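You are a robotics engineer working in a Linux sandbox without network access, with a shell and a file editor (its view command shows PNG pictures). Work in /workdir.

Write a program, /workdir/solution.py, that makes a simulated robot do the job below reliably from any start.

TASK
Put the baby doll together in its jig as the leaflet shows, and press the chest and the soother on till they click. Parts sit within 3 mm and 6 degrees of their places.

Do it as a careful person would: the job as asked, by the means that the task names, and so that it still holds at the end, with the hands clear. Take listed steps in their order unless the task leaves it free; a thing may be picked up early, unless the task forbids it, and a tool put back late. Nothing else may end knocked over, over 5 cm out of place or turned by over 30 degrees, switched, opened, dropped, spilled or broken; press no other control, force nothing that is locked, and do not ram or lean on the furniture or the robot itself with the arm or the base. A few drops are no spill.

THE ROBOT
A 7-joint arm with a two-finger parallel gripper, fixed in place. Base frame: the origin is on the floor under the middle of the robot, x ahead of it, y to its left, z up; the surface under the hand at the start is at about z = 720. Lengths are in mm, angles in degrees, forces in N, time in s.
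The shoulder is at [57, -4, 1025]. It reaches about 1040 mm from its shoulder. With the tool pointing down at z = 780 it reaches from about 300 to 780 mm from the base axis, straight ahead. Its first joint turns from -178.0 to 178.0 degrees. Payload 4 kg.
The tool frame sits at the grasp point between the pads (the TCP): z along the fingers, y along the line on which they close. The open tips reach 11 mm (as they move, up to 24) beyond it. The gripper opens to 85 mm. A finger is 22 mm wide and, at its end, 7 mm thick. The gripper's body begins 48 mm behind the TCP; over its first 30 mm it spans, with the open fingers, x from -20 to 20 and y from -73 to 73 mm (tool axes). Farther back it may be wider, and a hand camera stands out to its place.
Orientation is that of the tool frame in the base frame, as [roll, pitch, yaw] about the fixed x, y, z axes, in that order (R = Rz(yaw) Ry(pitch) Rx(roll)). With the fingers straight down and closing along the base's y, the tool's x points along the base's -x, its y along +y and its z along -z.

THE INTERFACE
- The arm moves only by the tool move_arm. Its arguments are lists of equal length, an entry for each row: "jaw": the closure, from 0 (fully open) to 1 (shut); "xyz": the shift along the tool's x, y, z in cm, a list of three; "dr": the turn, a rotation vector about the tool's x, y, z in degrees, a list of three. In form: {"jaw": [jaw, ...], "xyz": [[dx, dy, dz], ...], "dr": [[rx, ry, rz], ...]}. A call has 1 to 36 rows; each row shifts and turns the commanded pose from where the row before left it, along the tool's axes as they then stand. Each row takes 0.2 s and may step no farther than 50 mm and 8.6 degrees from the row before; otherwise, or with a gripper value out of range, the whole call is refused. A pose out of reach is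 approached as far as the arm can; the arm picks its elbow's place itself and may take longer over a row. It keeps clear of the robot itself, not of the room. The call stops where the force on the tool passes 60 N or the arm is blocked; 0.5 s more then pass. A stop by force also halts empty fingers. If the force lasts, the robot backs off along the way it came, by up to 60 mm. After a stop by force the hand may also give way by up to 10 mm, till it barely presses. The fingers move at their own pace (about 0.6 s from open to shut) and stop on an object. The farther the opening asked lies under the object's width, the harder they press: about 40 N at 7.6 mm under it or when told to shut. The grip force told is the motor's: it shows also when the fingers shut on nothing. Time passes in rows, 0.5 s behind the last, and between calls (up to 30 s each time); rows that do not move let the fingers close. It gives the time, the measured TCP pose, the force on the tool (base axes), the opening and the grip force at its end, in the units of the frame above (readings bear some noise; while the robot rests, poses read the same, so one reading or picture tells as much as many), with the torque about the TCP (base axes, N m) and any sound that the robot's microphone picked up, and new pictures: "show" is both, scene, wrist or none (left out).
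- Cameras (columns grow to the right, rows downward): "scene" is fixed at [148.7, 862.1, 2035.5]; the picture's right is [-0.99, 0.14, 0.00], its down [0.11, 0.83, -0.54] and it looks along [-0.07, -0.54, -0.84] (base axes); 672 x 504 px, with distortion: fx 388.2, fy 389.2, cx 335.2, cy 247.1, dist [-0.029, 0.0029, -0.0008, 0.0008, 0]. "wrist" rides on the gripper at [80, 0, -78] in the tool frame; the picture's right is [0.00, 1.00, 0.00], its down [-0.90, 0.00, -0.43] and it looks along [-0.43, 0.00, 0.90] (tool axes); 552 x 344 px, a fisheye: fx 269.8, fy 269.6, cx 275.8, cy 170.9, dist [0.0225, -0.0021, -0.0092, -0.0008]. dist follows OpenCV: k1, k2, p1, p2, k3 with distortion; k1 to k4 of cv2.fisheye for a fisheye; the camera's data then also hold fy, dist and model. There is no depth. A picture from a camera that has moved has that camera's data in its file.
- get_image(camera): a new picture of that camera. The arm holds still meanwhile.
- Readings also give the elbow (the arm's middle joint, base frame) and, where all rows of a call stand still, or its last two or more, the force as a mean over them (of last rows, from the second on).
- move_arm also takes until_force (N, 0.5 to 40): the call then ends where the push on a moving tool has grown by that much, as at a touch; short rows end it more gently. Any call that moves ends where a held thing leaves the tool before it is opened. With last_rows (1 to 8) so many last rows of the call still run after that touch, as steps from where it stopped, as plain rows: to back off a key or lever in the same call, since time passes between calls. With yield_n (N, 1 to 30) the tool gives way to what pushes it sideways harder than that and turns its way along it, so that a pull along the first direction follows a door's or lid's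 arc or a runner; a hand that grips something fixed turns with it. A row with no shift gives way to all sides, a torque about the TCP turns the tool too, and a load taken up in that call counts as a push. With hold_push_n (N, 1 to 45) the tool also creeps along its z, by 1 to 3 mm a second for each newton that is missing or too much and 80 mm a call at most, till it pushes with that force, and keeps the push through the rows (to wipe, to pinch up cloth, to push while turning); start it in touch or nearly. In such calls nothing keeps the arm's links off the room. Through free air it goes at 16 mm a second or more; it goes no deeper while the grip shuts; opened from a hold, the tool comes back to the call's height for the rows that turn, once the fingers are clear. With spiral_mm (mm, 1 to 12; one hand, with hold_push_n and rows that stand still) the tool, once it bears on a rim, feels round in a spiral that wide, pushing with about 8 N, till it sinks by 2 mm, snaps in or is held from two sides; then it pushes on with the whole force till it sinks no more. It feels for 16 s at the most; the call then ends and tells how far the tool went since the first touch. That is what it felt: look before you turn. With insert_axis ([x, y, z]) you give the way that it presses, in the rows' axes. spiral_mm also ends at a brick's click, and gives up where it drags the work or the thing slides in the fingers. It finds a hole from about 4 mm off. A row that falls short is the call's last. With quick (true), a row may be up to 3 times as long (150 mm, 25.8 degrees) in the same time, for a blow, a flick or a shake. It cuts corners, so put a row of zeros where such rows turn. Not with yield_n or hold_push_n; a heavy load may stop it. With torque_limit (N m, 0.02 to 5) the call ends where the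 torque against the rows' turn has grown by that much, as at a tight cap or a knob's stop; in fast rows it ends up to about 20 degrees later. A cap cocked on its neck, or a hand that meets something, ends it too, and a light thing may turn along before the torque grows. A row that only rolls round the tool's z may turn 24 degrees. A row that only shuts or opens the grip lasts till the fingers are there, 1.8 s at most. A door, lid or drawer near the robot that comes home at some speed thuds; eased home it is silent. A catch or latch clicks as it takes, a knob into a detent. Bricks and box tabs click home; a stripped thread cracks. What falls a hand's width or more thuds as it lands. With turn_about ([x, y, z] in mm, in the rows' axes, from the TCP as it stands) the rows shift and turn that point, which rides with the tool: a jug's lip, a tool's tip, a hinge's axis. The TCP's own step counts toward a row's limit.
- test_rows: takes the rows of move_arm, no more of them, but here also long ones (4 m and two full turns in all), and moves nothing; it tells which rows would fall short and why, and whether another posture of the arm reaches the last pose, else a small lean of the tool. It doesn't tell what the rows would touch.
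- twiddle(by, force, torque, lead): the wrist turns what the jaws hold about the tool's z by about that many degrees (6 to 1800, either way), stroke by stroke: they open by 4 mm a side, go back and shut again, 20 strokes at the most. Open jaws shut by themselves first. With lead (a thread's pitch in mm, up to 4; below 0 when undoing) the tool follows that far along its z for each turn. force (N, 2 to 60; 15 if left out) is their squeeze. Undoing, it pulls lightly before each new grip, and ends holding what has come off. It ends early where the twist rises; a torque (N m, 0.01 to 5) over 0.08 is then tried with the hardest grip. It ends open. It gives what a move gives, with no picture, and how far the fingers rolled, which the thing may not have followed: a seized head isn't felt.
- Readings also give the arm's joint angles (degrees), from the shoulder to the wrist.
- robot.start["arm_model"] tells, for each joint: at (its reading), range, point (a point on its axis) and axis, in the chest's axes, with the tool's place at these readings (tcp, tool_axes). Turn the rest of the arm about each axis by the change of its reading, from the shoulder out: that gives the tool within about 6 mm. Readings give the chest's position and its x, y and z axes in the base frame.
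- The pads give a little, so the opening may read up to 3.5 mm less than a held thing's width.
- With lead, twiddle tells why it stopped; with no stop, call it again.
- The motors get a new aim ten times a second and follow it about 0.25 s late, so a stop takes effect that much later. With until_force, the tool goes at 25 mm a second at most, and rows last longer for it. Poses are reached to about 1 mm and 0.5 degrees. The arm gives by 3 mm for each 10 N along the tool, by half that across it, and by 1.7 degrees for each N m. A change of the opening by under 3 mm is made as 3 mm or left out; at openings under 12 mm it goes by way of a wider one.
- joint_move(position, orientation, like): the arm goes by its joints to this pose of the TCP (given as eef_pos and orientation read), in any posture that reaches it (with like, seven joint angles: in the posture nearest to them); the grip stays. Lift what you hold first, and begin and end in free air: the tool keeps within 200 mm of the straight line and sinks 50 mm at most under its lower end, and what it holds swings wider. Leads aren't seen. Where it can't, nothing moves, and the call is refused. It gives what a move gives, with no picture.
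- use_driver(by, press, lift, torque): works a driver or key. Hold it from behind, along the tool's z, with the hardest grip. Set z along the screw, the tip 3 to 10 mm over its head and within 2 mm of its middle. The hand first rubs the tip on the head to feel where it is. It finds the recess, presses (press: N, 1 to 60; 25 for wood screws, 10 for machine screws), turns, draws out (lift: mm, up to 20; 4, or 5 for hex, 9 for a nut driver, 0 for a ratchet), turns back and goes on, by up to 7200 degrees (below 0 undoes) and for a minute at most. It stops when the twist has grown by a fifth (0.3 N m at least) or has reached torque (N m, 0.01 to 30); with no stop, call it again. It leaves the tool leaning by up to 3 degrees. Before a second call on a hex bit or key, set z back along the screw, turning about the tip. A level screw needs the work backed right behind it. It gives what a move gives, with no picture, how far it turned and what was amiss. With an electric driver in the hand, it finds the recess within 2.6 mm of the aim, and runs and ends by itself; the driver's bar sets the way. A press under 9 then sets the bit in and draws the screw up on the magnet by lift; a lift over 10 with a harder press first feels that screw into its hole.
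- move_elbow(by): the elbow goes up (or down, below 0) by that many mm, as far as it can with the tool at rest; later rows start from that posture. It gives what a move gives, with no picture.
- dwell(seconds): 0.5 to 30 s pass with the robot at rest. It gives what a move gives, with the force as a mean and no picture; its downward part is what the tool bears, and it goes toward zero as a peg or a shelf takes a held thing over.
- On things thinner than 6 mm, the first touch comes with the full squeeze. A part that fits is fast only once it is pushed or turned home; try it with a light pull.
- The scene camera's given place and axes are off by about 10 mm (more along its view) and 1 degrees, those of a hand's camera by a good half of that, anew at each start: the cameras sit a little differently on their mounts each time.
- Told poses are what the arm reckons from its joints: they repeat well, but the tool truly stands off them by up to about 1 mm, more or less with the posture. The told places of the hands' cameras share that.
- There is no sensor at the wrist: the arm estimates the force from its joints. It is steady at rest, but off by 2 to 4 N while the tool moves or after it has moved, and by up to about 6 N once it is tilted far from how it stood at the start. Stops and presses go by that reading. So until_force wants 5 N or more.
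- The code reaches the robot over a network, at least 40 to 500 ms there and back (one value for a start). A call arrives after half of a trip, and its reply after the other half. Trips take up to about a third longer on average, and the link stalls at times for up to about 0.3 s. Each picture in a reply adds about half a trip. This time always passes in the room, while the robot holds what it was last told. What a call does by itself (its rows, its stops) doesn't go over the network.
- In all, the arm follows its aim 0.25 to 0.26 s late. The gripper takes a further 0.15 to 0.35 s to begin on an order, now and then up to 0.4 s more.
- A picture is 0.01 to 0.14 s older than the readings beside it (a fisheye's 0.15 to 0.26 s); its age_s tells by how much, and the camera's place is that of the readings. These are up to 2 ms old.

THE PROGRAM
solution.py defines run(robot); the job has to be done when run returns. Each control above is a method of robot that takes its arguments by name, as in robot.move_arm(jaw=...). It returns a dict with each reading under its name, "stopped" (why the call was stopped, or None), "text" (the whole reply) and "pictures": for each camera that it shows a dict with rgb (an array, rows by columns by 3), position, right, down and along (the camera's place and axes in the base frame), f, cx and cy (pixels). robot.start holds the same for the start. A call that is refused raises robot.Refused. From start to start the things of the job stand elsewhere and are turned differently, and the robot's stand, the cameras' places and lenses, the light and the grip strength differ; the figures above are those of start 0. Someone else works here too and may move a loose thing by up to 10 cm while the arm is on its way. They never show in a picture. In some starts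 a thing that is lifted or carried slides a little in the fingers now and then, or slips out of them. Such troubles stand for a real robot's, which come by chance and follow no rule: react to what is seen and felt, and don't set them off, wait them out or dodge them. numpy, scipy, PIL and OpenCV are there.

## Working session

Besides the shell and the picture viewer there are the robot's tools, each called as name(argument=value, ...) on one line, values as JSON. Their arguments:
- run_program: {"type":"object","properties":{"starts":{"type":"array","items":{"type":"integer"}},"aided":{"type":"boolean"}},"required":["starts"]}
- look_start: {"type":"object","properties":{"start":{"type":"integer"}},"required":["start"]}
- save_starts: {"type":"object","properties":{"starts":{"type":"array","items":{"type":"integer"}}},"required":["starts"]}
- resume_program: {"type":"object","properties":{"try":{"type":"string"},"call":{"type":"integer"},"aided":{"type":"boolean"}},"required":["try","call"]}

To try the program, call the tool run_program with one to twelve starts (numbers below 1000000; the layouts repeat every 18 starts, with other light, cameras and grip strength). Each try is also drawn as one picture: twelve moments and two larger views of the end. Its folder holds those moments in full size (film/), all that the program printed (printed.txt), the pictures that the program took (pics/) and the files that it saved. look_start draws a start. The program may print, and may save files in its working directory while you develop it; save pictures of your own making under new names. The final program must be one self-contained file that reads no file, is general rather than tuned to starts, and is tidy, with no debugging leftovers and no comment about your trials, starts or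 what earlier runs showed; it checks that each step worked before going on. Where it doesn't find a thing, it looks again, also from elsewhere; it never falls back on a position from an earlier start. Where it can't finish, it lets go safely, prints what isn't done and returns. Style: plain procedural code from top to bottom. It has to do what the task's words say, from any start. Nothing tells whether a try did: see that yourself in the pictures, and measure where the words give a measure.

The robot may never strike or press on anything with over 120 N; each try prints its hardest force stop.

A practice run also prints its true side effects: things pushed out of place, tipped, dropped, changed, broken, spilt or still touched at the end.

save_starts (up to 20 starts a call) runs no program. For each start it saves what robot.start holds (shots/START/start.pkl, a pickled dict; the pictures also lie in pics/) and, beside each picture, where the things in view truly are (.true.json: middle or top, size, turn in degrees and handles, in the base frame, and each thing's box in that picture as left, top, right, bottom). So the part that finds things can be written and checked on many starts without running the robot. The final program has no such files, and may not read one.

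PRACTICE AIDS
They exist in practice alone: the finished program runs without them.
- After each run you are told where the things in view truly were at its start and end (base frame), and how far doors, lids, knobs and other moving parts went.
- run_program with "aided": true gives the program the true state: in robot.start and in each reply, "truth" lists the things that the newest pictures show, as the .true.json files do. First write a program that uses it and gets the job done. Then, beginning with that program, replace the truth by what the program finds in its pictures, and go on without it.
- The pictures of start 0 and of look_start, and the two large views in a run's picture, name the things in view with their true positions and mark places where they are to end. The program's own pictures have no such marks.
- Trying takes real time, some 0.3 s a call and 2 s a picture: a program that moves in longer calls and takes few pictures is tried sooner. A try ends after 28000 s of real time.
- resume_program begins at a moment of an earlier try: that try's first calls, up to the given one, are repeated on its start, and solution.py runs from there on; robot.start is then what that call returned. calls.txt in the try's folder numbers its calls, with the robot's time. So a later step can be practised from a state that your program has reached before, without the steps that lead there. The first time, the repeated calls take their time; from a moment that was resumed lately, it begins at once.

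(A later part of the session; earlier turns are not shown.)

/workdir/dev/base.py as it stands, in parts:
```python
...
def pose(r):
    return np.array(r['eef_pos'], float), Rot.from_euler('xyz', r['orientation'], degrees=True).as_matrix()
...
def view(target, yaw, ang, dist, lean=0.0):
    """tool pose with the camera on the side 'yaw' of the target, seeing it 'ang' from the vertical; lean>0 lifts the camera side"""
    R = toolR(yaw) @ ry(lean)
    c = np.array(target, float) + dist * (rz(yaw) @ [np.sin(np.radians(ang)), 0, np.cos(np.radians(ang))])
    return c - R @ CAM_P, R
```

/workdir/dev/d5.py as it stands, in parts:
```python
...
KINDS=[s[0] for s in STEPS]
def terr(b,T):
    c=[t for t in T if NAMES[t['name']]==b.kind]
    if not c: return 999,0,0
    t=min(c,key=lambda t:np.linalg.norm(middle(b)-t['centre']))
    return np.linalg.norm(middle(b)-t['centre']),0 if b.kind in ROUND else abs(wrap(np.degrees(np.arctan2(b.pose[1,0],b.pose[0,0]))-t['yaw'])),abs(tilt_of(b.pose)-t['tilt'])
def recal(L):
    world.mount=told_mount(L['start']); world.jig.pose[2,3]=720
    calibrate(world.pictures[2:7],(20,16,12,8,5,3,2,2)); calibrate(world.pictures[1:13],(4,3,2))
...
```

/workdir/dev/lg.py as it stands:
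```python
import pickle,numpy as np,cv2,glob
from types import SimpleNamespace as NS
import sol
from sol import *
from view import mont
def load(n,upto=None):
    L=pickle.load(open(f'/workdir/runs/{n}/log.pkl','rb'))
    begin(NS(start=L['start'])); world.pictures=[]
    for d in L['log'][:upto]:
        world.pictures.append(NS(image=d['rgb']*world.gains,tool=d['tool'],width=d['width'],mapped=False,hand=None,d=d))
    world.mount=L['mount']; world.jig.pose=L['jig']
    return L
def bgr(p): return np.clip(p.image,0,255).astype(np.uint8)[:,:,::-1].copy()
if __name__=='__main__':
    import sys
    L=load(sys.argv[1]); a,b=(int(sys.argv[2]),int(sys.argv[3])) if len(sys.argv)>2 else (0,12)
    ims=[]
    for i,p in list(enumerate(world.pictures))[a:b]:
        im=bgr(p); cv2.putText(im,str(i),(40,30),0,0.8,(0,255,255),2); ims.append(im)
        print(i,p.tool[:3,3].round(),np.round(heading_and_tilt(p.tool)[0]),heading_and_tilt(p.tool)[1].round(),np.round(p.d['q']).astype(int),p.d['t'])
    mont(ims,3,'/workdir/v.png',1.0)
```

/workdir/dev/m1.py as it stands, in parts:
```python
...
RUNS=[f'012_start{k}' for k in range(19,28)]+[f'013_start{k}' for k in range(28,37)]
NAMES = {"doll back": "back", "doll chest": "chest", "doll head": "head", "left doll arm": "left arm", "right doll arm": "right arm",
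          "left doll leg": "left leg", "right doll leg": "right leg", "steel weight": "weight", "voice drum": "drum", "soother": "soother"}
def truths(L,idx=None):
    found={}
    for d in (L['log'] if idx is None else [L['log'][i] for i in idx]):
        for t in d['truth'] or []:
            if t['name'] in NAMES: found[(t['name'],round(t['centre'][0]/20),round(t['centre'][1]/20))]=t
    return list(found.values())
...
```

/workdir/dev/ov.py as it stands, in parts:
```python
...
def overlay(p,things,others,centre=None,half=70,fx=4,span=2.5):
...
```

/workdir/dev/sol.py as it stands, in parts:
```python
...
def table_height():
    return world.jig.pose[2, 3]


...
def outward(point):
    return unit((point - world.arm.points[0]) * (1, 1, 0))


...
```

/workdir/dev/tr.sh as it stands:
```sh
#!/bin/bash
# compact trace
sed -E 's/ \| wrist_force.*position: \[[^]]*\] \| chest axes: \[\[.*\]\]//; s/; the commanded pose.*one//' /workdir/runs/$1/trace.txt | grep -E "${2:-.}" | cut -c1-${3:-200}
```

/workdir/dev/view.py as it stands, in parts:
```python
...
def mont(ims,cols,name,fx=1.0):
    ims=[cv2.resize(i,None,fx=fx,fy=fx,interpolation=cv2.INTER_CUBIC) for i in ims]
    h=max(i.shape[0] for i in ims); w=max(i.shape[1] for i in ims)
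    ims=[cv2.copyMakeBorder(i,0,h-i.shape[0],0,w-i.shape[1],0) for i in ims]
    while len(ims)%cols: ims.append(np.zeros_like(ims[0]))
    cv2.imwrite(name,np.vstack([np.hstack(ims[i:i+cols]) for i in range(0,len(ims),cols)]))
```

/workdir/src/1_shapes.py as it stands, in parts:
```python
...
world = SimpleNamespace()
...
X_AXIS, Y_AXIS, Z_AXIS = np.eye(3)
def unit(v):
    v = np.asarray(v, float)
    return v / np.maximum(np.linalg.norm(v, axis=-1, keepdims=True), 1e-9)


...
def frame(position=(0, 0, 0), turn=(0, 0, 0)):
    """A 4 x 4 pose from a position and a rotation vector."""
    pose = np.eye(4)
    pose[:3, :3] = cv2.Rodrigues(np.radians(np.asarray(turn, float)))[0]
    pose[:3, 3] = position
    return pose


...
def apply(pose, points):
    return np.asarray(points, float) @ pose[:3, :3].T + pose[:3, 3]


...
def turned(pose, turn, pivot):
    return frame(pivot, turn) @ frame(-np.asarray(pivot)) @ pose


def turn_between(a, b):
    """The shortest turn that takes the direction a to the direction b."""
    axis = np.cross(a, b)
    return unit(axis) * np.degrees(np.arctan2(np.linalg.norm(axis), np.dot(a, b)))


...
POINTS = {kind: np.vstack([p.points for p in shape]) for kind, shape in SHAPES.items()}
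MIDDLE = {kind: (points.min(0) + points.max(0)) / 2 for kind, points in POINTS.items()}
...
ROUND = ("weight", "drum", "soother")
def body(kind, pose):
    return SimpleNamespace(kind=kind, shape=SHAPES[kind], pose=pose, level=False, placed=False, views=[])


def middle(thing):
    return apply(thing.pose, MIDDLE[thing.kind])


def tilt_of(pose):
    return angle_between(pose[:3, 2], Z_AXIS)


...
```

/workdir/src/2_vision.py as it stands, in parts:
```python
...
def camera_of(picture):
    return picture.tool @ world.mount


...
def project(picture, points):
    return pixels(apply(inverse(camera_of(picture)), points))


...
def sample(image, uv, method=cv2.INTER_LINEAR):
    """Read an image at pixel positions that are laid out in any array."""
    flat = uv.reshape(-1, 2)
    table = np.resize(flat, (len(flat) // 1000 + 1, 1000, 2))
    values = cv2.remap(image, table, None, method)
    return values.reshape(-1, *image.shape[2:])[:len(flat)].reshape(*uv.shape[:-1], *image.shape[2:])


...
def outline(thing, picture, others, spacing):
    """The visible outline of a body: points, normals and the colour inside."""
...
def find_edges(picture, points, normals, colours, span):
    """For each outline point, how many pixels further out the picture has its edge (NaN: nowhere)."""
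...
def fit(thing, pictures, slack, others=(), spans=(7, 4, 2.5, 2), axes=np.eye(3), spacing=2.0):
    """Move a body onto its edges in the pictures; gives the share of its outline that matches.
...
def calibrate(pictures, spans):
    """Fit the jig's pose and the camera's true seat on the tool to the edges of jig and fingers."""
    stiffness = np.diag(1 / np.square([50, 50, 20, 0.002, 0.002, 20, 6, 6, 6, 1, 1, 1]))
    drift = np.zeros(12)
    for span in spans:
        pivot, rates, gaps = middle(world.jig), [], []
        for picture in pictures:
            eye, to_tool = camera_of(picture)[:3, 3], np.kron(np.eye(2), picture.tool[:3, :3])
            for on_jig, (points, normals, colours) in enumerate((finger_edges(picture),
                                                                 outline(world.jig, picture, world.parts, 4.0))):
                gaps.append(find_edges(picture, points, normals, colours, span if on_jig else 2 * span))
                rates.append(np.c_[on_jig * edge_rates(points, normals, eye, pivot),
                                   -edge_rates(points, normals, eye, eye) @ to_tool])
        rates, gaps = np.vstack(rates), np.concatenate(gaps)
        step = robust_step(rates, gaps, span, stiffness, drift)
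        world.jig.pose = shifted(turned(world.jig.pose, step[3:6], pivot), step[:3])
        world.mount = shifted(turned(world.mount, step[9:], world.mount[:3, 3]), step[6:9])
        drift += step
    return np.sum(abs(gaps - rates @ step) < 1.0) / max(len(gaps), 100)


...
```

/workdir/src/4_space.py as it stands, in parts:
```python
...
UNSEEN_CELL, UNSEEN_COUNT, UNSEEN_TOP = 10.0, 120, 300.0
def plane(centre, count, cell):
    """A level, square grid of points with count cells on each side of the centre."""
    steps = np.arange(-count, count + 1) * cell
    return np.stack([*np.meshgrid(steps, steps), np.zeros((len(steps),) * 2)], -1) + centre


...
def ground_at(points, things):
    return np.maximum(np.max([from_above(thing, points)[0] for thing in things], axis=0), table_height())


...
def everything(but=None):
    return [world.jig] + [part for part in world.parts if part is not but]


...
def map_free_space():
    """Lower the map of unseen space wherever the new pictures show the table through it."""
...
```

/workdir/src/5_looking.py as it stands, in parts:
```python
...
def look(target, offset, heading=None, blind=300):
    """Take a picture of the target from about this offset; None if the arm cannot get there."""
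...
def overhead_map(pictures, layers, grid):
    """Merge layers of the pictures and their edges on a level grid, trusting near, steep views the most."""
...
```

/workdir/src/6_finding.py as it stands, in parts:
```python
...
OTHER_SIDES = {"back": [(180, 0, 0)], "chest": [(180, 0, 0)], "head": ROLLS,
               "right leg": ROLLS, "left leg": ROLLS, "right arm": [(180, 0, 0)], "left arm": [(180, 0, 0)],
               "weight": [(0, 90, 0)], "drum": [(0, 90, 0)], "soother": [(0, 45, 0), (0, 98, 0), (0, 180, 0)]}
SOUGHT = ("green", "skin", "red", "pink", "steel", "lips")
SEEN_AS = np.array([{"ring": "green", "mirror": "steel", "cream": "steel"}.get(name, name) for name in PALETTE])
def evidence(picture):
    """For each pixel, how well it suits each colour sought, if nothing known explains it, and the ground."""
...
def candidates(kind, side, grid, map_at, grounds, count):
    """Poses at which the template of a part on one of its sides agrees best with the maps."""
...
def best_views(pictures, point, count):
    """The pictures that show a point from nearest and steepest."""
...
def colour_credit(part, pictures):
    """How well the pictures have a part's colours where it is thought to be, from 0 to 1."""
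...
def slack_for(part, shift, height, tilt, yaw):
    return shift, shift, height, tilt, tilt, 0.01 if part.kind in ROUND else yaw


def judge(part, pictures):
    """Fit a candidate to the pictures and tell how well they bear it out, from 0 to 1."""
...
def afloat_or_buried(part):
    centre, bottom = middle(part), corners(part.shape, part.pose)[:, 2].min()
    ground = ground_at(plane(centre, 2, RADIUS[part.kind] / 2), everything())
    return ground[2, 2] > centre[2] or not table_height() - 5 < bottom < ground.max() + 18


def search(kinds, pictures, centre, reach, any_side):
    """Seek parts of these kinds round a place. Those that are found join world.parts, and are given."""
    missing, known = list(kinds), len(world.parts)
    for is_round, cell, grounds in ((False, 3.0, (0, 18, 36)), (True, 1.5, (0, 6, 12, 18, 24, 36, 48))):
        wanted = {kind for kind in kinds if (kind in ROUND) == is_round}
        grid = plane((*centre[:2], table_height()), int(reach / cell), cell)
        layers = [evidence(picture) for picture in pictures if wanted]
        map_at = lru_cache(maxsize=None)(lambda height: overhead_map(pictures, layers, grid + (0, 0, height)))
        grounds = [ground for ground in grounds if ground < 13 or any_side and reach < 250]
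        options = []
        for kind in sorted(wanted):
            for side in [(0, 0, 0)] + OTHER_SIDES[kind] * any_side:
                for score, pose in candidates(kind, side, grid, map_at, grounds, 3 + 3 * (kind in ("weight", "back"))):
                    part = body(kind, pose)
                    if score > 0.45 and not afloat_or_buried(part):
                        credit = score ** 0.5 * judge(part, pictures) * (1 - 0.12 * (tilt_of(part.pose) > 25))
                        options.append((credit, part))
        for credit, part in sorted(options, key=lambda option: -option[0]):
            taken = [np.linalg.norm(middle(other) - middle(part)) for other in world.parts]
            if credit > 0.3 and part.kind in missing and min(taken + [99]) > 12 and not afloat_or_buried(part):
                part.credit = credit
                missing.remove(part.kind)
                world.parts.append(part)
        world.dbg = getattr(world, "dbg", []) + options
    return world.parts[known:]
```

View /workdir/start0/pics/000_scene.png

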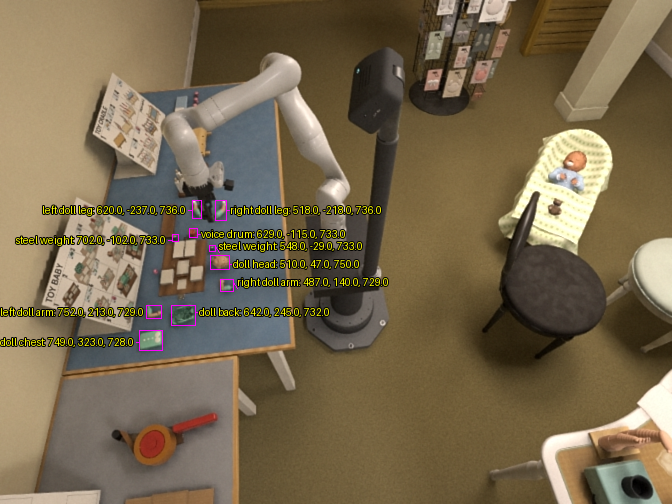

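```bash
cd /workdir && dev/tr.sh 010_start3 . 170 | head -90; ls runs/010_start3; cat runs/010_start3/printed.txt | tail
```

```text
[35 p6] CAL 0.88 [657.7, 43.7, 719.6] r[0.0, 0.0, -89.7] [82.0, -5.0, -80.6]
[57 p12] parts ['back', 'right leg', 'right arm', 'left leg', 'left arm', 'head', 'weight', 'weight', 'drum', 'chest', 'soother']
[67 p14]  fit refit back 2 sc 0.88 mv [-0.5, 0.5, -0.0] [-0.0, -0.0, -0.2] ERR [-0.5, 0.5, -0.2] yaw -0.2 truetilt 0
[67 p14] EXAM back True in jig [-292.1, -57.9, -0.0] r[-0.0, -0.0, 158.5] 0.3s
[67 p14] PLAN back 1 0.2s cost 6.8 pick [599.0, 337.0, 747.0] h-111 lean 0 grip [2.0, -0.0, 27.3] goal [658.0, 44.0, 732.0] j [48.0, 61.0, 40.0, 60.0, -37.0, 70.0, -123.0
[80 p15]  fit refit back 3 sc 0.88 mv [0.1, -0.1, -0.0] [-0.0, 0.0, 0.1] ERR [-0.4, 0.4, -0.2] yaw -0.1 truetilt 0
[86 p15] PICK back True w 58.0 f 15.9 off [-0.2, -0.1, -0.4]
[95 p16]  fit see_in_hand back 1 sc 0.93 mv [-0.4, 0.1, -0.0] [0.0, -0.0, 0.2] ERR [-0.4, 1.1, -0.8] yaw 0.5 truetilt 0
[95 p16]  fit transfer jig 1 sc 0.92 mv [-0.1, 0.1, -0.0] [-0.0, -0.0, 0.1] 
[101 p16]   lower [0.36, 0.09, -0.31] F [0.4, -0.8, 0.6] w 58.0
[101 p16] INSERT back True [-0.1, 0.4, -0.31]
[112 p18]  fit refit back 2 sc 0.95 mv [-0.1, 0.3, 0.2] [-0.3, -0.2, -0.1] ERR [-0.2, 1.2, -0.7] yaw 0.3 truetilt 0
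[112 p18] EXAM back True in jig [-0.3, 0.4, 12.5] r[0.3, -0.3, 0.0] 0.5s
[121 p20]  fit refit weight 2 sc 0.86 mv [0.2, 1.0, -0.0] [-0.0, 0.0, -0.0] ERR [0.2, 1.0, -0.4] yaw  truetilt 0
[121 p20] EXAM weight True in jig [268.7, 164.2, 0.0] r[-0.0, 0.0, 13.7] 0.2s
[121 p20] PLAN weight 1 1.0s cost 9.2 pick [818.0, -225.0, 764.0] h14 lean 15 grip [0.0, -5.1, 44.2] goal [669.0, 29.0, 736.0] j [-20.0, 71.0, 3.0, 26.0, -12.0, 71.0, 37.
[128 p21]  fit refit weight 3 sc 0.85 mv [-0.0, 0.0, -0.0] [-0.0, 0.0, -0.0] ERR [0.2, 1.0, -0.4] yaw  truetilt 0
[134 p21] PICK weight True w 16.1 f 15.2 off [-0.0, -0.2, 0.2]
[144 p22]  fit see_in_hand weight 1 sc 0.69 mv [-0.3, 0.1, 0.1] [0.0, -0.0, -0.0] ERR [-0.9, 0.7, -0.3] yaw  truetilt 1
[144 p22]  fit transfer back 1 sc 0.98 mv [-0.5, -0.1, -0.0] [0.0, -0.0, 0.0] ERR [-0.6, 1.0, -0.7] yaw 0.4 truetilt 0
[150 p22]   lower [0.24, -0.19, 2.91] F [0.6, -0.3, 1.0] w 16.1
[150 p22] INSERT weight True [0.12, -0.24, 2.91]
[161 p24]  fit refit weight 2 sc 0.89 mv [-0.1, -0.6, -2.0] [-0.7, -0.2, -0.0] ERR [-0.1, 0.2, 0.6] yaw  truetilt 0
[161 p24] EXAM weight True in jig [15.8, 11.4, 17.1] r[-0.7, -1.0, 120.2] 0.4s
[169 p26]  fit refit weight 2 sc 0.85 mv [0.1, 0.7, 0.0] [0.0, -0.0, 0.0] ERR [0.1, 0.7, -0.4] yaw  truetilt 0
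[169 p26] EXAM weight True in jig [154.3, 33.7, 0.0] r[-0.0, 0.0, -96.3] 0.3s
[169 p26] PLAN weight 1 2.8s cost 9.7 pick [688.0, -109.0, 762.0] h-21 lean 0 grip [4.3, -1.2, 42.1] goal [646.0, 29.0, 736.0] j [-3.0, 57.0, 16.0, 58.0, -15.0, 67.0, -3.
[180 p27]  fit refit weight 3 sc 0.77 mv [0.0, 0.0, 0.0] [0.0, -0.0, -0.0] ERR [0.1, 0.7, -0.4] yaw  truetilt 0
[186 p27] PICK weight True w 15.6 f 15.6 off [0.0, 0.1, -0.2]
[194 p28]  fit see_in_hand weight 1 sc 0.92 mv [-0.6, 0.1, -0.0] [0.0, -0.0, 0.0] ERR [-1.1, 0.4, -0.4] yaw  truetilt 0
[194 p28]  fit transfer back 1 sc 0.92 mv [-0.3, -0.5, -0.0] [0.0, 0.0, -1.0] ERR [-1.0, 0.5, -0.7] yaw 0.4 truetilt 0
[198 p28]   lower [0.15, 0.06, 8.37] F [-0.2, -0.2, 0.2] w 15.6
[203 p28]   lower [0.1, 0.44, 8.47] F [0.8, -0.7, 4.2] w 15.6
[208 p28]   lower [-0.34, 0.24, 8.36] F [-0.1, -0.6, 0.3] w 15.6
[213 p28]   lower [-0.04, 0.19, 8.46] F [-0.3, -0.1, 3.0] w 15.6
[218 p28]   lower [0.47, -0.38, 8.46] F [0.7, -0.6, 0.3] w 15.6
[223 p28]   lower [-0.04, 0.48, 8.37] F [0.6, 0.5, 0.5] w 15.6
[228 p28]   lower [0.31, -0.12, 8.26] F [0.3, -0.9, 0.6] w 15.6
[233 p28]   lower [0.04, 0.3, 8.47] F [1.0, 0.4, 0.6] w 15.6
[238 p28]   lower [0.06, -0.59, 8.57] F [-0.1, 0.0, 0.3] w 15.6
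[243 p28]   lower [-0.17, 0.35, 8.37] F [-0.4, -0.5, -0.2] w 15.6
[248 p28]   lower [-0.3, 0.1, 8.26] F [0.6, 1.1, 1.1] w 15.6
[253 p28]   lower [0.04, 0.09, 8.57] F [0.6, -0.5, 0.3] w 15.6
[258 p28]   lower [0.68, 0.01, 8.26] F [0.1, -0.6, 1.5] w 15.6
[263 p28]   lower [-0.08, -0.22, 8.57] F [0.3, -0.4, 0.6] w 15.6
[264 p28] INSERT weight False [-1.22, -1.13, 11.56]
[276 p30]  fit refit weight 2 sc 0.98 mv [1.9, 0.5, -10.3] [-1.2, 0.8, 0.0] ERR [-0.2, 0.6, 0.9] yaw  truetilt 0
[276 p30] EXAM weight True in jig [15.5, -11.9, 17.3] r[-1.1, -1.1, 59.2] 0.4s
[284 p32]  fit refit drum 2 sc 0.87 mv [-0.1, 0.6, 0.0] [-0.0, -0.0, -0.0] ERR [-0.1, 0.6, -0.4] yaw  truetilt 0
[284 p32] EXAM drum True in jig [80.8, 106.9, 0.0] r[0.0, 0.0, 167.7] 0.3s
[284 p32] PLAN drum 1 3.1s cost 11.9 pick [762.0, -38.0, 766.0] h-147 lean 15 grip [-2.3, 2.3, 46.3] goal [657.0, 56.0, 735.0] j [2.0, 57.0, 24.0, 62.0, -36.0, 58.0, -119
[298 p33]  fit refit drum 3 sc 0.89 mv [0.1, -0.1, 0.0] [-0.0, -0.0, -0.0] ERR [0.1, 0.5, -0.4] yaw  truetilt 0
[305 p33] PICK drum True w 26.0 f 16.3 off [-0.1, 0.1, -0.0]
[310 p34]  fit see_in_hand drum 1 sc 0.99 mv [-0.1, -0.3, -0.1] [-0.0, -0.0, -0.0] ERR [-0.7, 0.3, -0.2] yaw  truetilt 0
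[310 p34]  fit transfer back 1 sc 0.80 mv [1.2, 0.0, -0.0] [-0.0, 0.0, -0.1] ERR [0.3, 0.5, -0.7] yaw 0.3 truetilt 0
[316 p34]   lower [-0.61, -1.14, 0.4] F [0.0, -0.5, 1.5] w 26.0
[316 p34] INSERT drum True [-1.0, 0.72, 0.4]
[330 p36]  fit refit drum 2 sc 0.98 mv [0.4, 0.2, 0.1] [0.1, -0.3, 0.0] ERR [0.1, -0.1, 0.0] yaw  truetilt 0
[330 p36] EXAM drum True in jig [-11.1, 0.7, 16.5] r[-0.1, -0.8, 179.5] 0.4s
[338 p38]  fit refit right leg 2 sc 0.94 mv [0.0, 0.5, 0.0] [-0.0, -0.0, 0.3] ERR [0.0, 0.5, -1.4] yaw 0.3 truetilt 0
[338 p38] EXAM right leg True in jig [145.4, -170.4, 0.0] r[-0.0, 0.0, 20.0] 0.3s
[338 p38] PLAN right leg 1 0.2s cost 7.3 pick [494.0, -140.0, 748.0] h85 lean 0 grip [37.0, -7.7, 28.9] goal [644.0, 13.0, 735.0] j [-36.0, 41.0, -28.0, 102.0, 26.0, 43.0
[347 p39]  fit refit right leg 3 sc 0.91 mv [-0.1, 0.3, 0.0] [-0.0, 0.0, -0.0] ERR [-0.1, 0.9, -1.4] yaw 0.3 truetilt 0
[353 p39] PICK right leg True w 23.1 f 16.9 off [-0.3, 0.1, -0.6]
[358 p40]  fit see_in_hand right leg 1 sc 0.94 mv [-0.2, 0.8, -0.0] [-0.0, -0.0, -0.3] ERR [-0.3, 1.8, -0.6] yaw 0.3 truetilt 1
[358 p40]  fit transfer back 1 sc 0.82 mv [-0.9, -0.1, -0.0] [0.0, -0.0, 0.6] ERR [-0.6, 0.5, -0.7] yaw -0.0 truetilt 0
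[364 p40]   lower [0.05, 0.04, 0.08] F [1.4, 0.3, 1.2] w 23.1
[364 p40] INSERT right leg True [0.06, -0.1, -0.09]
[374 p42]  fit refit right leg 2 sc 0.93 mv [0.2, -0.5, 0.3] [0.8, -0.6, 0.0] ERR [0.1, 1.1, -1.2] yaw 0.2 truetilt 0
[374 p42] EXAM right leg True in jig [31.8, -14.1, 16.5] r[0.8, 0.2, -0.1] 0.4s
[386 p44]  fit refit left leg 2 sc 0.95 mv [0.2, 0.4, 0.0] [-0.0, -0.0, 0.2] ERR [0.2, 0.4, -1.4] yaw 0.2 truetilt 0
[386 p44] EXAM left leg True in jig [220.0, -29.2, 0.0] r[-0.0, 0.0, 3.9] 0.3s
[386 p44] PLAN left leg 1 0.2s cost 7.6 pick [642.0, -217.0, 749.0] h119 lean 0 grip [41.0, 9.5, 29.9] goal [671.0, 12.0, 735.0] j [-35.0, 59.0, -34.0, 62.0, 32.0, 66.0, 
[396 p45]  fit refit left leg 3 sc 0.95 mv [-0.1, 0.0, 0.0] [-0.0, -0.0, 0.0] ERR [0.0, 0.4, -1.4] yaw 0.2 truetilt 0
[402 p45] PICK left leg True w 23.1 f 18.4 off [-0.4, 0.3, -0.4]
[407 p46]  fit see_in_hand left leg 1 sc 0.86 mv [0.3, -0.0, -0.0] [-0.0, 0.0, 3.1] ERR [-0.9, 1.0, -0.7] yaw 0.2 truetilt 1
[407 p46]  fit transfer back 1 sc 0.76 mv [-0.3, -0.4, -0.0] [0.0, 0.0, 0.2] ERR [-1.0, 1.0, -0.7] yaw 0.2 truetilt 0
[413 p46]   lower [0.21, 0.22, 0.36] F [1.6, 0.5, 0.3] w 23.1
[413 p46] INSERT left leg True [-0.16, 0.04, 0.35]
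[425 p48]  fit refit left leg 2 sc 0.94 mv [0.4, -0.3, 0.4] [1.7, -0.5, -0.0] ERR [-0.6, 1.2, -0.6] yaw 0.5 truetilt 0
[425 p48] EXAM left leg True in jig [31.6, 14.1, 17.7] r[0.8, 1.4, 0.1] 0.4s
[434 p50]  fit refit right arm 2 sc 0.49 mv [-0.9, 0.2, -0.0] [0.0, 0.0, -0.0] ERR [96.1, -24.8, -0.5] yaw 4.0 truetilt 0
[434 p50] EXAM right arm True in jig [-200.2, -49.1, 0.0] r[-0.0, -0.0, -170.3] 0.3s
[434 p50] PLAN right arm 1 0.3s cost 17.1 pick [629.0, 248.0, 747.0] h-166 lean 0 grip [0.3, -21.5, 27.6] goal [635.0, 65.0, 738.0] j [5.0, 63.0, -45.0, 63.0, 42.0, 70.0,
[442 p51]  fit refit right arm 3 sc 0.35 mv [0.0, -0.0, -0.0] [0.0, 0.0, -0.0] ERR [96.1, -24.8, -0.5] yaw 4.0 truetilt 0
[442 p51] PICK right arm False w 29.6 f 0.0 off [-0.1, 0.3, -59.2]
[451 p53]  fit refit right arm 2 sc 0.00 mv [0.0, 0.0, 0.0] [0.0, 0.0, 0.0] ERR [96.1, -24.8, -0.5] yaw 4.0 truetilt 0
[451 p53] EXAM right arm False in jig [-200.2, -49.1, 0.0] r[-0.0, -0.0, -170.3] 0.3s
[451 p53] reseed right arm
[459 p55]  fit refit right arm 2 sc 0.95 mv [-1.3, 0.1, -0.0] [-0.0, 0.0, 0.7] ERR [-1.3, 0.1, -0.0] yaw 0.7 truetilt 0
calls.txt
film
film.png
log.pkl
pics
printed.txt
solution.py
trace.txt
not seen right arm
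not seen right arm
cpu 30 sim 798.9 pics 99
```

```bash
cd /workdir && cat dev/seed.py; grep -n "def examine" -B45 -A25 runs/010_start3/solution.py | sed -n 1,110p; cat dev/d8.py | head -40
```

```text
# ---- dev only: parts seeded from the truth
def find_parts():
    found = {}
    for d in _LOG:
        for t in d["truth"]:
            if t["name"] in _NAMES:
                found[(t["name"], round(t["centre"][0] / 20), round(t["centre"][1] / 20))] = t
    for t in found.values():
        kind = _NAMES[t["name"]]
        part = body(kind, frame(t["centre"], (0, 0, t["yaw"])) @ frame(-MIDDLE[kind]))
        part.level = t["foot_top_z"][0] < 721 and t["tilt"] < 1
        if part.level:
            part.pose[2, 3] = table_height()
        world.parts.append(part)
    _say("parts", [p.kind for p in world.parts])


_ex = examine
def examine(part):
    if _ex(part) or part.placed:
        return True
    c = [t for d in _LOG[-2:] for t in d["truth"] if _NAMES.get(t["name"]) == part.kind]
    if c:
        t = min(c, key=lambda t: np.linalg.norm(middle(part) - t["centre"]))
        part.pose = frame(t["centre"], (0, 0, t["yaw"])) @ frame(-MIDDLE[part.kind])
        part.level = t["foot_top_z"][0] < 721 and t["tilt"] < 1
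        _say("reseed", part.kind)
    return _ex(part)
945-    return scores.max()
946-
947-
948-def locate_jig():
949-    """Find the jig, and from views all round it the true seat of the camera."""
950-    for bearing in (0, -30, 30, -60, 60):
951-        target = apply(frame(turn=(0, 0, bearing)), (640, 0, table_height()))
952-        look(target, (0, 0, 400) - 60 * outward(target), blind=0)
953-        if find_jig(world.pictures) < 0.5:
954-            continue
955-        fit(world.jig, world.pictures[-1:], (20, 20, 0.1, 0.01, 0.01, 5), spans=(12, 8, 4))
956-        centre, views = middle(world.jig), []
957-        for side, away, height in ((0, 20, 290), (70, 110, 230), (140, 30, 200), (-70, 30, 200), (-140, 120, 230)):
958-            heading = azimuth(centre) + side
959-            views.append(look(centre, apply(frame(turn=(0, 0, heading)), (away, 0, height)), heading, blind=0))
960-        if calibrate([view for view in views if view], (16, 12, 8, 5, 3, 2, 2)) > 0.45:
961-            for picture in world.pictures:
962-                picture.mapped = False
963-            world.unseen[:] = UNSEEN_TOP
964-            return True
965-    return False
966-
967-
968-def survey(spots, height=290):
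969-    """Look down on spots, given as (out, to the side) from the jig as the robot sees it."""
970-    centre = middle(world.jig)
971-    for out, side in spots:
972-        target = centre + out * outward(centre) + side * np.cross(Z_AXIS, outward(centre))
973-        look(target, (0, 0, height), blind=0)
974-
975-
976-SPOTS = ((-150, -270), (60, -290), (-170, 0), (-150, 280), (60, 200), (60, 390))
977-
978-
979-def refit(part, pictures):
980-    slack = (3, 3, 0.02, 0.01, 0.01, 0.01 if part.kind in ROUND else 4) if part.level else (3, 3, 3, 5, 5, 0.01 if part.kind in ROUND else 4)
981-    return fit(part, pictures, slack, everything())
982-
983-
984-def still_there(part, picture):
985-    part.views = part.views[-2:] + [picture]
986-    before = middle(part)
987-    return refit(part, part.views) > 0.35 and np.linalg.norm(middle(part) - before) < 4
988-
989-
990:def examine(part):
991-    centre = middle(part)
992-    side = np.cross(Z_AXIS, outward(centre))
993-    part.views = [view for view in (look(centre, (0, 0, 165) + sign * 55 * side) for sign in (1, -1)) if view]
994-    return bool(part.views) and refit(part, part.views) > 0.35
995-
996-
997-# ---------------------------------------------------------------- planning
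998-
999-def mirrored_grips(grips):
1000-    return [((x, -y, z), -heading, floor, width, cost) for (x, y, z), heading, floor, width, cost in grips]
1001-
1002-
1003-LEG_GRIPS = [((37, -7.7, 13.5), -25, 5, 22.5, 0), ((41, -9.5, 13.5), -25, 6, 22, 1),
1004-             ((37, -7.7, 13.5), -25, 2, 22.5, 2), ((60, -11.4, 11), 8.4, 3, 18.5, 8),
1005-             *(((80, -10, 27), heading, 18, 14.8, 14) for heading in (45, 90, 135))]
1006-ARM_GRIPS = [((0.3, -21.5, 11.5), 94, 3.5, 18.4, 0), ((0.3, -21.5, 11.5), 94, 2, 18.4, 1),
1007-             ((3, -24.2, 11.5), 0, 2, 48.4, 10)]
1008-
1009-# The point between the pads, the direction along them, the tips' lowest height, the width, a cost.
1010-GRIPS = {
1011-    "back": [((2, 0, 18), 0, 8, 57.6, 0), ((2, 0, 18), 0, 3, 57.6, 2), ((0, 0, 18), 90, 8, 75.6, 9)],
1012-    "chest": [((5, 0, 11.5), 0, 3, 57.4, 0), ((0, 0, 11.5), 90, 2, 75.4, 12)],
1013-    "weight": [((0, 0, 25), 0, floor, 16, cost) for floor, cost in ((12, 0), (18, 1), (20.5, 3), (22, 6))],
1014-    "drum": [((0, 0, 25), 0, floor, 25.8, cost) for floor, cost in ((12, 0), (18, 1), (20.5, 3), (22, 6))],
1015-    "soother": [((0, 0, 15), 0, 8, 12, 0)],
--
1367-        b = [x.pose.copy() for x in a[:1] if hasattr(x, "pose")]
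1368-        t = _tm.process_time(); r = f(*a, **k)
1369-        after(r, b[0] if b else None, _tm.process_time() - t, *a, **k)
1370-        return r
1371-    globals()[name] = g
1372-def _afit(r, b, t, thing, pictures, *a, **k):
1373-    caller = _tb.extract_stack()[-3].name
1374-    if caller in ("refit", "see_in_hand", "transfer", "check"):
1375-        _say(" fit", caller, thing.kind, len(pictures), f"sc {r:.2f} mv", _r(middle(thing) - apply(b, MIDDLE[thing.kind])), _r(turn_of(thing.pose @ inverse(b))), _truth(thing))
1376-_wrap("fit", _afit)
1377-def _asend(r, b, t, path, *a, **k):
1378-    rp = world.reply; txt = rp["text"]
1379-    snd = [l for l in txt.splitlines() if "sound" in l.lower() or "click" in l.lower() or "thud" in l.lower()]
1380-    if (rp["stopped"] and "changed by as much" not in rp["stopped"]) or snd or "hold_push_n" in k:
1381-        _say("  send", {x: y for x, y in k.items() if x != "insert_axis"}, "STOP", rp["stopped"], snd, "at", rp["eef_pos"], "F", rp["wrist_force"], "w", rp["width"], txt[-400:].replace("\n", " | ") if "hold_push_n" in k else "")
1382-_wrap("send", _asend)
1383-_wrap("plan_transfer", lambda r, b, t, part, goals, *a: _say("PLAN", part.kind, len(goals), f"{t:.1f}s", None if r is None else
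1384-      f"cost {r.cost:.1f} pick {_r((part.pose @ r.grip)[:3,3],0)} h{heading_and_tilt(part.pose @ r.grip)[0]:.0f} lean {angle_between((part.pose @ r.grip)[:3,2], -Z_AXIS):.0f} grip {_r(r.grip[:3,3])} goal {_r(r.goal[:3,3],0)} j {_r(r.joints,0)}"))
1385-_wrap("pick_up", lambda r, b, t, part, plan: _say("PICK", part.kind, r is not None, "w", world.reply["width"], "f", world.reply["grasp_force"], "off", _r((inverse(part.pose @ plan.grip) @ tool_now())[:3, 3])))
1386-_wrap("lower", lambda r, b, t, *a: _say("  lower", _r(r, 2), "F", world.reply["wrist_force"], "w", world.reply["width"]))
1387-_wrap("insert", lambda r, b, t, part, held, goal, *a: _say("INSERT", part.kind, r, _r((inverse(goal) @ tool_now() @ held)[:3, 3], 2)))
1388-_wrap("change_posture", lambda r, b, t, *a: _say("  posture", _r(joints_now(), 0)))
1389-_wrap("press", lambda r, b, t, *a: _say("PRESS", r))
1390-_wrap("calibrate", lambda r, b, t, *a: _say("CAL", round(r, 2), _ps(world.jig.pose), _r(world.mount[:3, 3])))
1391-_wrap("examine", lambda r, b, t, part, *a: _say("EXAM", part.kind, r, "in jig", _ps(inverse(world.jig.pose) @ part.pose), f"{t:.1f}s"))
1392-
1393-
1394-# ---- dev only: parts seeded from the truth
1395-def find_parts():
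1396-    found = {}
1397-    for d in _LOG:
1398-        for t in d["truth"]:
1399-            if t["name"] in _NAMES:
1400-                found[(t["name"], round(t["centre"][0] / 20), round(t["centre"][1] / 20))] = t
1401-    for t in found.values():
1402-        kind = _NAMES[t["name"]]
1403-        part = body(kind, frame(t["centre"], (0, 0, t["yaw"])) @ frame(-MIDDLE[kind]))
1404-        part.level = t["foot_top_z"][0] < 721 and t["tilt"] < 1
from d5 import *
from ov import overlay,state
ims=[]
for n,i,kind in (('010_start0',16,'back'),('010_start0',87,'soother'),('010_start3',57,'right arm'),('009_start18',16,'back')):
    L=load(n); state(L,i); pics=world.pictures[i:i+2]; T=truths(L,[i,i+1]); world.dbg=[]
    old=[p for p in world.parts if p.kind==kind][0]; world.parts.remove(old); t0=time.time()
    t=[t for t in T if NAMES[t['name']]==kind][0]
    f=search([kind],pics,np.array(t['centre'])+(30,20,0),150,True)
    print(n,kind,t['centre'],t['tilt'],round(time.time()-t0,1))
    for c,p in sorted(world.dbg,key=lambda o:-o[0])[:5]: print('   ',round(c,2),middle(p).round(1),round(tilt_of(p.pose)),np.round(terr(p,T)))
    ims+=[overlay(q,f,everything(),np.array(t['centre']),80,3) for q in pics]
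mont(ims,4,'/workdir/v.png')
```

```bash
cd /workdir && cp -r src src_old && python3 - <<'E'
import re
def sub(f,a,b):
    s=open(f).read(); assert s.count(a)==1,(f,a,s.count(a)); open(f,'w').write(s.replace(a,b))
sub('src/1_shapes.py','pose=pose, level=False, placed=False, views=[])','pose=pose, known=False, level=False, placed=False)')
sub('src/2_vision.py','outline(world.jig, picture, world.parts, 4.0)','outline(world.jig, picture, everything(), 4.0)')
sub('src/4_space.py','for part in world.parts if part is not but]','for part in world.parts if part.known and part is not but]')
sub('src/5_looking.py','(16, 12, 8, 5, 3, 2, 2)','(20, 16, 12, 8, 5, 3, 2, 2)')
s=open('src/5_looking.py').read()
s=s[:s.index('def survey')]+'''def views_round(point, offsets, blind=300):
    """Pictures of a point from offsets given as (out, to the side, up) as the robot sees it."""
    axes = np.array((outward(point), np.cross(Z_AXIS, outward(point)), Z_AXIS))
    return [view for view in (look(point, offset @ axes, blind=blind) for offset in offsets) if view]


def survey(spots):
    """Pictures from above of spots, given as (out, to the side) from the jig."""
    centre = middle(world.jig)
    axes = np.array((outward(centre), np.cross(Z_AXIS, outward(centre))))
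    return [view for spot in spots for view in views_round(centre + spot @ axes, [(0, 0, 290)], blind=0)]
'''
open('src/5_looking.py','w').write(s)
s=open('src/6_finding.py').read()
s=s[:s.index('def search')]+'''def search(parts, pictures, centre, reach, any_side):
    """Seek these parts round a place and set the poses of those that are found; tells whether all are."""
    for part in parts:
        part.known = part.level = False
    for is_round, cell, grounds in ((False, 3.0, (0, 18, 36)), (True, 1.5, (0, 6, 12, 18, 24, 36, 48))):
        wanted = [part for part in parts if (part.kind in ROUND) == is_round]
        if not wanted or not pictures:
            continue
        grid = plane((*centre[:2], table_height()), int(reach / cell), cell)
        layers = [evidence(picture) for picture in pictures]
        map_at = lru_cache(maxsize=None)(lambda height: overhead_map(pictures, layers, grid + (0, 0, height)))
        grounds = [ground for ground in grounds if ground < 13 or any_side and reach < 250]
        guesses = [(0.7, body(part.kind, part.pose)) for part in wanted]
        for kind in sorted({part.kind for part in wanted}):
            for side in [(0, 0, 0)] + OTHER_SIDES[kind] * any_side:
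                found = candidates(kind, side, grid, map_at, grounds, 6 if kind in ("weight", "back") else 3)
                guesses += [(score, body(kind, pose)) for score, pose in found if score > 0.45]
        credits = [(score ** 0.5 * judge(guess, pictures) * (0.88 if tilt_of(guess.pose) > 25 else 1), guess)
                   for score, guess in guesses if not afloat_or_buried(guess)]
        for credit, guess in sorted(credits, key=lambda pair: -pair[0]):
            part = next((part for part in wanted if part.kind == guess.kind and not part.known), None)
            apart = all(np.linalg.norm(middle(other) - middle(guess)) > 12 for other in everything()[1:])
            if part and credit > 0.3 and apart and not afloat_or_buried(guess):
                part.pose, part.known = guess.pose, True
    return all(part.known for part in parts)


def find_parts(earlier=()):
    """Survey the table for the parts whose places are not known; tells whether all are found."""
    pictures = list(earlier)
    for spots in SURVEYS:
        pictures += survey(spots)
        if earlier:
            calibrate(pictures, (4, 3, 2))
        for any_side in (False, True):
            if search([part for part in world.parts if not part.known], pictures, middle(world.jig), 480, any_side):
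                return True
    return False


def forget(part):
    """A part is no longer where it was thought to be, and may be anywhere near there."""
    part.known = part.level = part.placed = False
    map_free_space()
    near = np.linalg.norm((plane((0, 0, 0), UNSEEN_COUNT, UNSEEN_CELL) - middle(part))[..., :2], axis=-1) < 130
    world.unseen[near] = np.maximum(world.unseen[near], 35)


def flip(part):
    part.pose = part.pose @ turned(frame(), (180, 0, 0), MIDDLE[part.kind])


def set_level(part, height, views):
    """Stand a part upright at a height, and fit only its place and heading to the views."""
    part.pose = turned(part.pose, turn_between(part.pose[:3, 2], Z_AXIS), middle(part))
    part.pose[2, 3] = height
    return fit(part, views, slack_for(part, 2, 0.02, 0.01, 2), everything(), (4, 2.5, 2))


def shown_in(part, picture):
    """Whether a picture bears out the part's outline, as far as that is in view."""
    gaps = find_edges(picture, *outline(part, picture, everything(), 2.0), 2.5)
    return len(gaps) < 12 or np.mean(abs(gaps) < 1.5) > 0.35


def refit(part, views):
    """Fit a part closely to some views, level if it stands on flat ground; tells whether they agree."""
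    if not views:
        return False
    upright = tilt_of(part.pose) < 20
    tilt = 0.3 if upright and part.kind == "weight" else 5
    share = fit(part, views, slack_for(part, 4, 4, tilt, 5), everything(), axes=part.pose[:3, :3])
    points = POINTS[part.kind]
    ground = ground_at(apply(part.pose, points[points[:, 2] < points[:, 2].min() + 2]), everything(but=part))
    height = np.percentile(ground, 90)
    part.level = (not part.placed and tilt_of(part.pose) < 8 and np.mean(abs(ground - height) < 0.3) > 0.7
                  and abs(middle(part)[2] - MIDDLE[part.kind][2] - height) < 3.5)
    if part.level:
        share = set_level(part, height, views)
    return share > (0.6 if part.level else 0.5) and all(shown_in(part, view) for view in views)


def hole_share(drum, picture):
    """The share of the drum's top that is dark in a picture."""
    face = plane((0, 0, 2 * MIDDLE["drum"][2]), 16, 0.5)
    face = face[np.linalg.norm(face[..., :2], axis=-1) < 8]
    red = sample(picture.image, project(picture, apply(drum.pose, face)))[:, 0]
    return np.mean(red < 0.75 * np.percentile(red, 80))


def tell_ends(part, views):
    """Settle which end of a cylinder is its top: either for a weight, that with the holes for the drum."""
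    if part.pose[:3, 2] @ (Z_AXIS - 0.5 * outward(middle(part))) < 0:
        flip(part)
    if part.kind == "drum":
        if tilt_of(part.pose) > 30:
            views = views + [look(middle(part), 130 * part.pose[:3, 2] + (0, 0, 120))]
            views = [max(filter(None, views), key=lambda v: unit(camera_of(v)[:3, 3] - middle(part)) @ part.pose[:3, 2])]
        if max(hole_share(part, view) for view in views) < 0.06:
            flip(part)
            part.level = False


def examine(part):
    """Settle a part's pose from close by, seeking it if it has moved. Gives the views, or None."""
    for _ in range(4):
        centre = middle(part)
        views = views_round(centre, CLOSE_VIEWS)
        if not (part.known and refit(part, views) and (part.level or part.placed)):
            views += views_round(centre, SLANT_VIEWS)
            if not search([part], views, centre, 130, True):
                forget(part)
                if not search([part], views_round(centre, WIDE_VIEWS), centre, 240, True):
                    find_parts()
                if not part.known:
                    return None
                continue
            if np.linalg.norm((middle(part) - centre)[:2]) > 40 or not refit(part, views):
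                continue
        if part.kind in ("weight", "drum"):
            tell_ends(part, views)
        return views
    return None


def loose_parts(but=None):
    return [part for part in everything(but)[1:] if not part.placed]


def moved_parts(views, but):
    """Loose parts that these views should show, and do not."""
    def gone(part):
        near = [view for view in best_views(views, middle(part), 3)
                if np.linalg.norm(camera_of(view)[:3, 3] - middle(part)) < 280]
        return near and max(colour_credit(part, [view]) for view in near) < 0.35
    return [part for part in loose_parts(but) if gone(part)]


def still_there(part, picture):
    before = middle(part)
    share = fit(part, [picture], slack_for(part, 2, 0.02, 0.01, 2), everything(), (5, 3, 2))
    return share > 0.4 and np.linalg.norm(middle(part) - before) < 3
'''
s=s.replace('''SOUGHT = ''','''SURVEYS = (((-150, -270), (60, -290), (-170, 0), (-150, 280), (60, 200), (60, 390)),
           ((20, 0), (0, -150), (-80, -450), (-280, -150), (-280, 150), (-80, 470), (-30, 150)))
CLOSE_VIEWS = ((0, 55, 165), (0, -55, 165))
SLANT_VIEWS = ((-90, 0, 155),)
WIDE_VIEWS = ((-50, 110, 240), (40, 0, 240), (-50, -110, 240))
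SOUGHT = ''',1)
open('src/6_finding.py','w').write(s)
E
dev/build.sh
cat > dev/f1.py <<'E'
from d5 import *
# hole share + colour credit statistics on the surveys
def parts_from(L):
    world.parts=[body(k,frame((0,0,-500))) for k in KINDS]
for n in [RUNS[int(a)] for a in sys.argv[1:]]:
    L=load(n); parts_from(L); recal(L); T=truths(L); pics=world.pictures[1:]; t0=time.time()
    ok=search(world.parts,pics,middle(world.jig),480,False) or search([p for p in world.parts if not p.known],pics,middle(world.jig),480,True)
    print(n,ok,round(time.time()-t0))
    for p in world.parts:
        v=best_views(pics,middle(p),3)
        if p.kind=='drum' and not refit(p,v): search([p],v,middle(p),130,True)
        r=refit(p,v)
        print('  ',p.kind,r,p.level,np.round(terr(p,T),1),[round(colour_credit(p,[q]),2) for q in v],[round(hole_share(p,q),2) for q in v] if p.kind=='drum' else '')
E
cd dev; (python3 f1.py 0 10 > /tmp/a.txt &  python3 f1.py 11 15 > /tmp/b.txt; wait); cat /tmp/a.txt /tmp/b.txt
```

```text
1584 solution.py
012_start19 True 13
   back True True [0.5 0.5 0. ] [np.float64(0.81), np.float64(0.85), np.float64(0.91)] 
   weight True True [0.9 0.  0. ] [np.float64(0.87), np.float64(0.8), np.float64(0.79)] 
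   weight True True [0.3 0.  0. ] [np.float64(0.66), np.float64(0.65), np.float64(0.72)] 
   drum True True [1. 0. 0.] [np.float64(0.88), np.float64(0.89), np.float64(0.89)] [np.float64(0.2), np.float64(0.16), np.float64(0.26)]
   right leg True True [1.4 0.5 0. ] [np.float64(0.78), np.float64(0.84), np.float64(0.73)] 
   left leg True True [1.4 0.3 0. ] [np.float64(0.72), np.float64(0.81), np.float64(0.8)] 
   right arm True True [1.  0.7 0. ] [np.float64(0.82), np.float64(0.82), np.float64(0.87)] 
   left arm True True [0.7 0.3 0. ] [np.float64(0.84), np.float64(0.84), np.float64(0.83)] 
   head True True [1.1 0.2 0. ] [np.float64(0.77), np.float64(0.81), np.float64(0.93)] 
   chest True True [0.9 0.4 0. ] [np.float64(0.81), np.float64(0.84), np.float64(0.88)] 
   soother True False [1.1 0.  1.9] [np.float64(0.95), np.float64(0.92), np.float64(0.92)] 
013_start29 True 13
   back True True [0.4 0.2 0. ] [np.float64(0.76), np.float64(0.78), np.float64(0.82)] 
   weight True True [1.1 0.  0. ] [np.float64(0.63), np.float64(0.67), np.float64(0.76)] 
   weight True True [0.8 0.  0. ] [np.float64(0.75), np.float64(0.67), np.float64(0.72)] 
   drum False False [ 1.1  0.  76.4] [np.float64(0.82), np.float64(0.76), np.float64(0.81)] [np.float64(0.01), np.float64(0.0), np.float64(0.02)]
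   right leg True True [1.  0.3 0. ] [np.float64(0.87), np.float64(0.9), np.float64(0.9)] 
   left leg True True [1.4 0.2 0. ] [np.float64(0.84), np.float64(0.84), np.float64(0.91)] 
   right arm True True [0.8 0.2 0. ] [np.float64(0.81), np.float64(0.84), np.float64(0.86)] 
   left arm True True [1.1 0.3 0. ] [np.float64(0.82), np.float64(0.9), np.float64(0.91)] 
   head True True [1.3 0.4 0. ] [np.float64(0.78), np.float64(0.8), np.float64(0.89)] 
   chest True True [0.8 0.3 0. ] [np.float64(0.91), np.float64(0.91), np.float64(0.93)] 
   soother True True [0.2 0.  0. ] [np.float64(0.78), np.float64(0.76)] 
013_start30 True 12
   back True True [0.7 0.5 0. ] [np.float64(0.76), np.float64(0.83), np.float64(0.89)] 
   weight True True [0.6 0.  0. ] [np.float64(0.75), np.float64(0.8), np.float64(0.7)] 
   weight True True [0.8 0.  0. ] [np.float64(0.56), np.float64(0.69), np.float64(0.76)] 
   drum True False [0.5 0.  0.5] [np.float64(0.84), np.float64(0.83), np.float64(0.87)] [np.float64(0.24), np.float64(0.25), np.float64(0.27)]
   right leg True True [1. 0. 0.] [np.float64(0.9), np.float64(0.9), np.float64(0.91)] 
   left leg True True [1.1 0.1 0. ] [np.float64(0.82), np.float64(0.89), np.float64(0.89)] 
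   right arm True True [1.3 0.1 0. ] [np.float64(0.8), np.float64(0.86), np.float64(0.87)] 
   left arm True True [0.6 0.4 0. ] [np.float64(0.81), np.float64(0.76), np.float64(0.82)] 
   head True True [0.9 0.3 0. ] [np.float64(0.83), np.float64(0.8), np.float64(0.76)] 
   chest True True [1.2 0.1 0. ] [np.float64(0.91), np.float64(0.91)] 
   soother True True [1.1 0.  0. ] [np.float64(0.83), np.float64(0.8), np.float64(0.85)] 
013_start34 True 13
   back True True [1.2 0.2 0. ] [np.float64(0.78), np.float64(0.69), np.float64(0.85)] 
   weight True True [0.9 0.  0. ] [np.float64(0.68), np.float64(0.72), np.float64(0.78)] 
   weight True False [2.2 0.  9.9] [np.float64(0.89), np.float64(0.86), np.float64(0.86)] 
   drum True True [1.5 0.  0. ] [np.float64(0.77), np.float64(0.86), np.float64(0.78)] [np.float64(0.0), np.float64(0.05), np.float64(0.24)]
   right leg True True [1.2 0.3 0. ] [np.float64(0.85), np.float64(0.86), np.float64(0.9)] 
   left leg True True [0.9 0.8 0. ] [np.float64(0.88), np.float64(0.89), np.float64(0.93)] 
   right arm True True [0.7 0.1 0. ] [np.float64(0.75), np.float64(0.81), np.float64(0.86)] 
   left arm True True [1.5 0.1 0. ] [np.float64(0.84), np.float64(0.89), np.float64(0.89)] 
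   head True True [0.8 0.  0. ] [np.float64(0.84), np.float64(0.88), np.float64(0.84)] 
   chest True True [1.6 0.3 0. ] [np.float64(0.91), np.float64(0.93), np.float64(0.95)] 
   soother True True [1.4 0.  0. ] [np.float64(0.77), np.float64(0.82), np.float64(0.78)] 
```

```bash
cd /workdir/dev; cat > f2.py <<'E'
from d5 import *
from ov import overlay
import sol
ims=[]
for n in (RUNS[10],RUNS[15]):
    L=load(n); world.parts=[body('drum',frame((0,0,-500)))]; recal(L); T=truths(L); pics=world.pictures[1:]
    t=[t for t in T if NAMES[t['name']]=='drum'][0]; p=world.parts[0]; c=np.array(t['centre'])
    v=best_views(pics,c,4)
    J=sol.judge
    def jj(g,P):
        t0=round(tilt_of(g.pose)); r=J(g,P); print('   ',t0,round(r,2),middle(g).round(),round(tilt_of(g.pose)),np.round(terr(g,T))); return r
    sol.judge=jj
    print(n,t['centre'],t['tilt']); search([p],v,c,130,True); sol.judge=J
    ims+=[overlay(q,[p] if k==0 else [],everything(),c,30,6) for k,q in enumerate(v)]
mont(ims,4,'/workdir/v.png')
E
python3 f2.py
```

```text
013_start29 [687.0, -78.0, 733.0] 90
    0 0.48 [687. -78. 732.] 4 [ 1.  0. 86.]
    90 0.3 [688. -80. 732.] 85 [2. 0. 5.]
    90 0.79 [687. -78. 732.] 91 [1. 0. 1.]
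    90 0.26 [688. -79. 730.] 98 [3. 0. 8.]
013_start34 [802.0, -189.0, 733.0] 0
    0 0.78 [ 802. -190.  733.] 1 [2. 0. 1.]
    90 0.42 [ 801. -191.  734.] 83 [ 2.  0. 83.]
    90 0.37 [ 802. -191.  732.] 95 [ 2.  0. 95.]
    90 0.41 [ 802. -191.  732.] 85 [ 2.  0. 85.]
```

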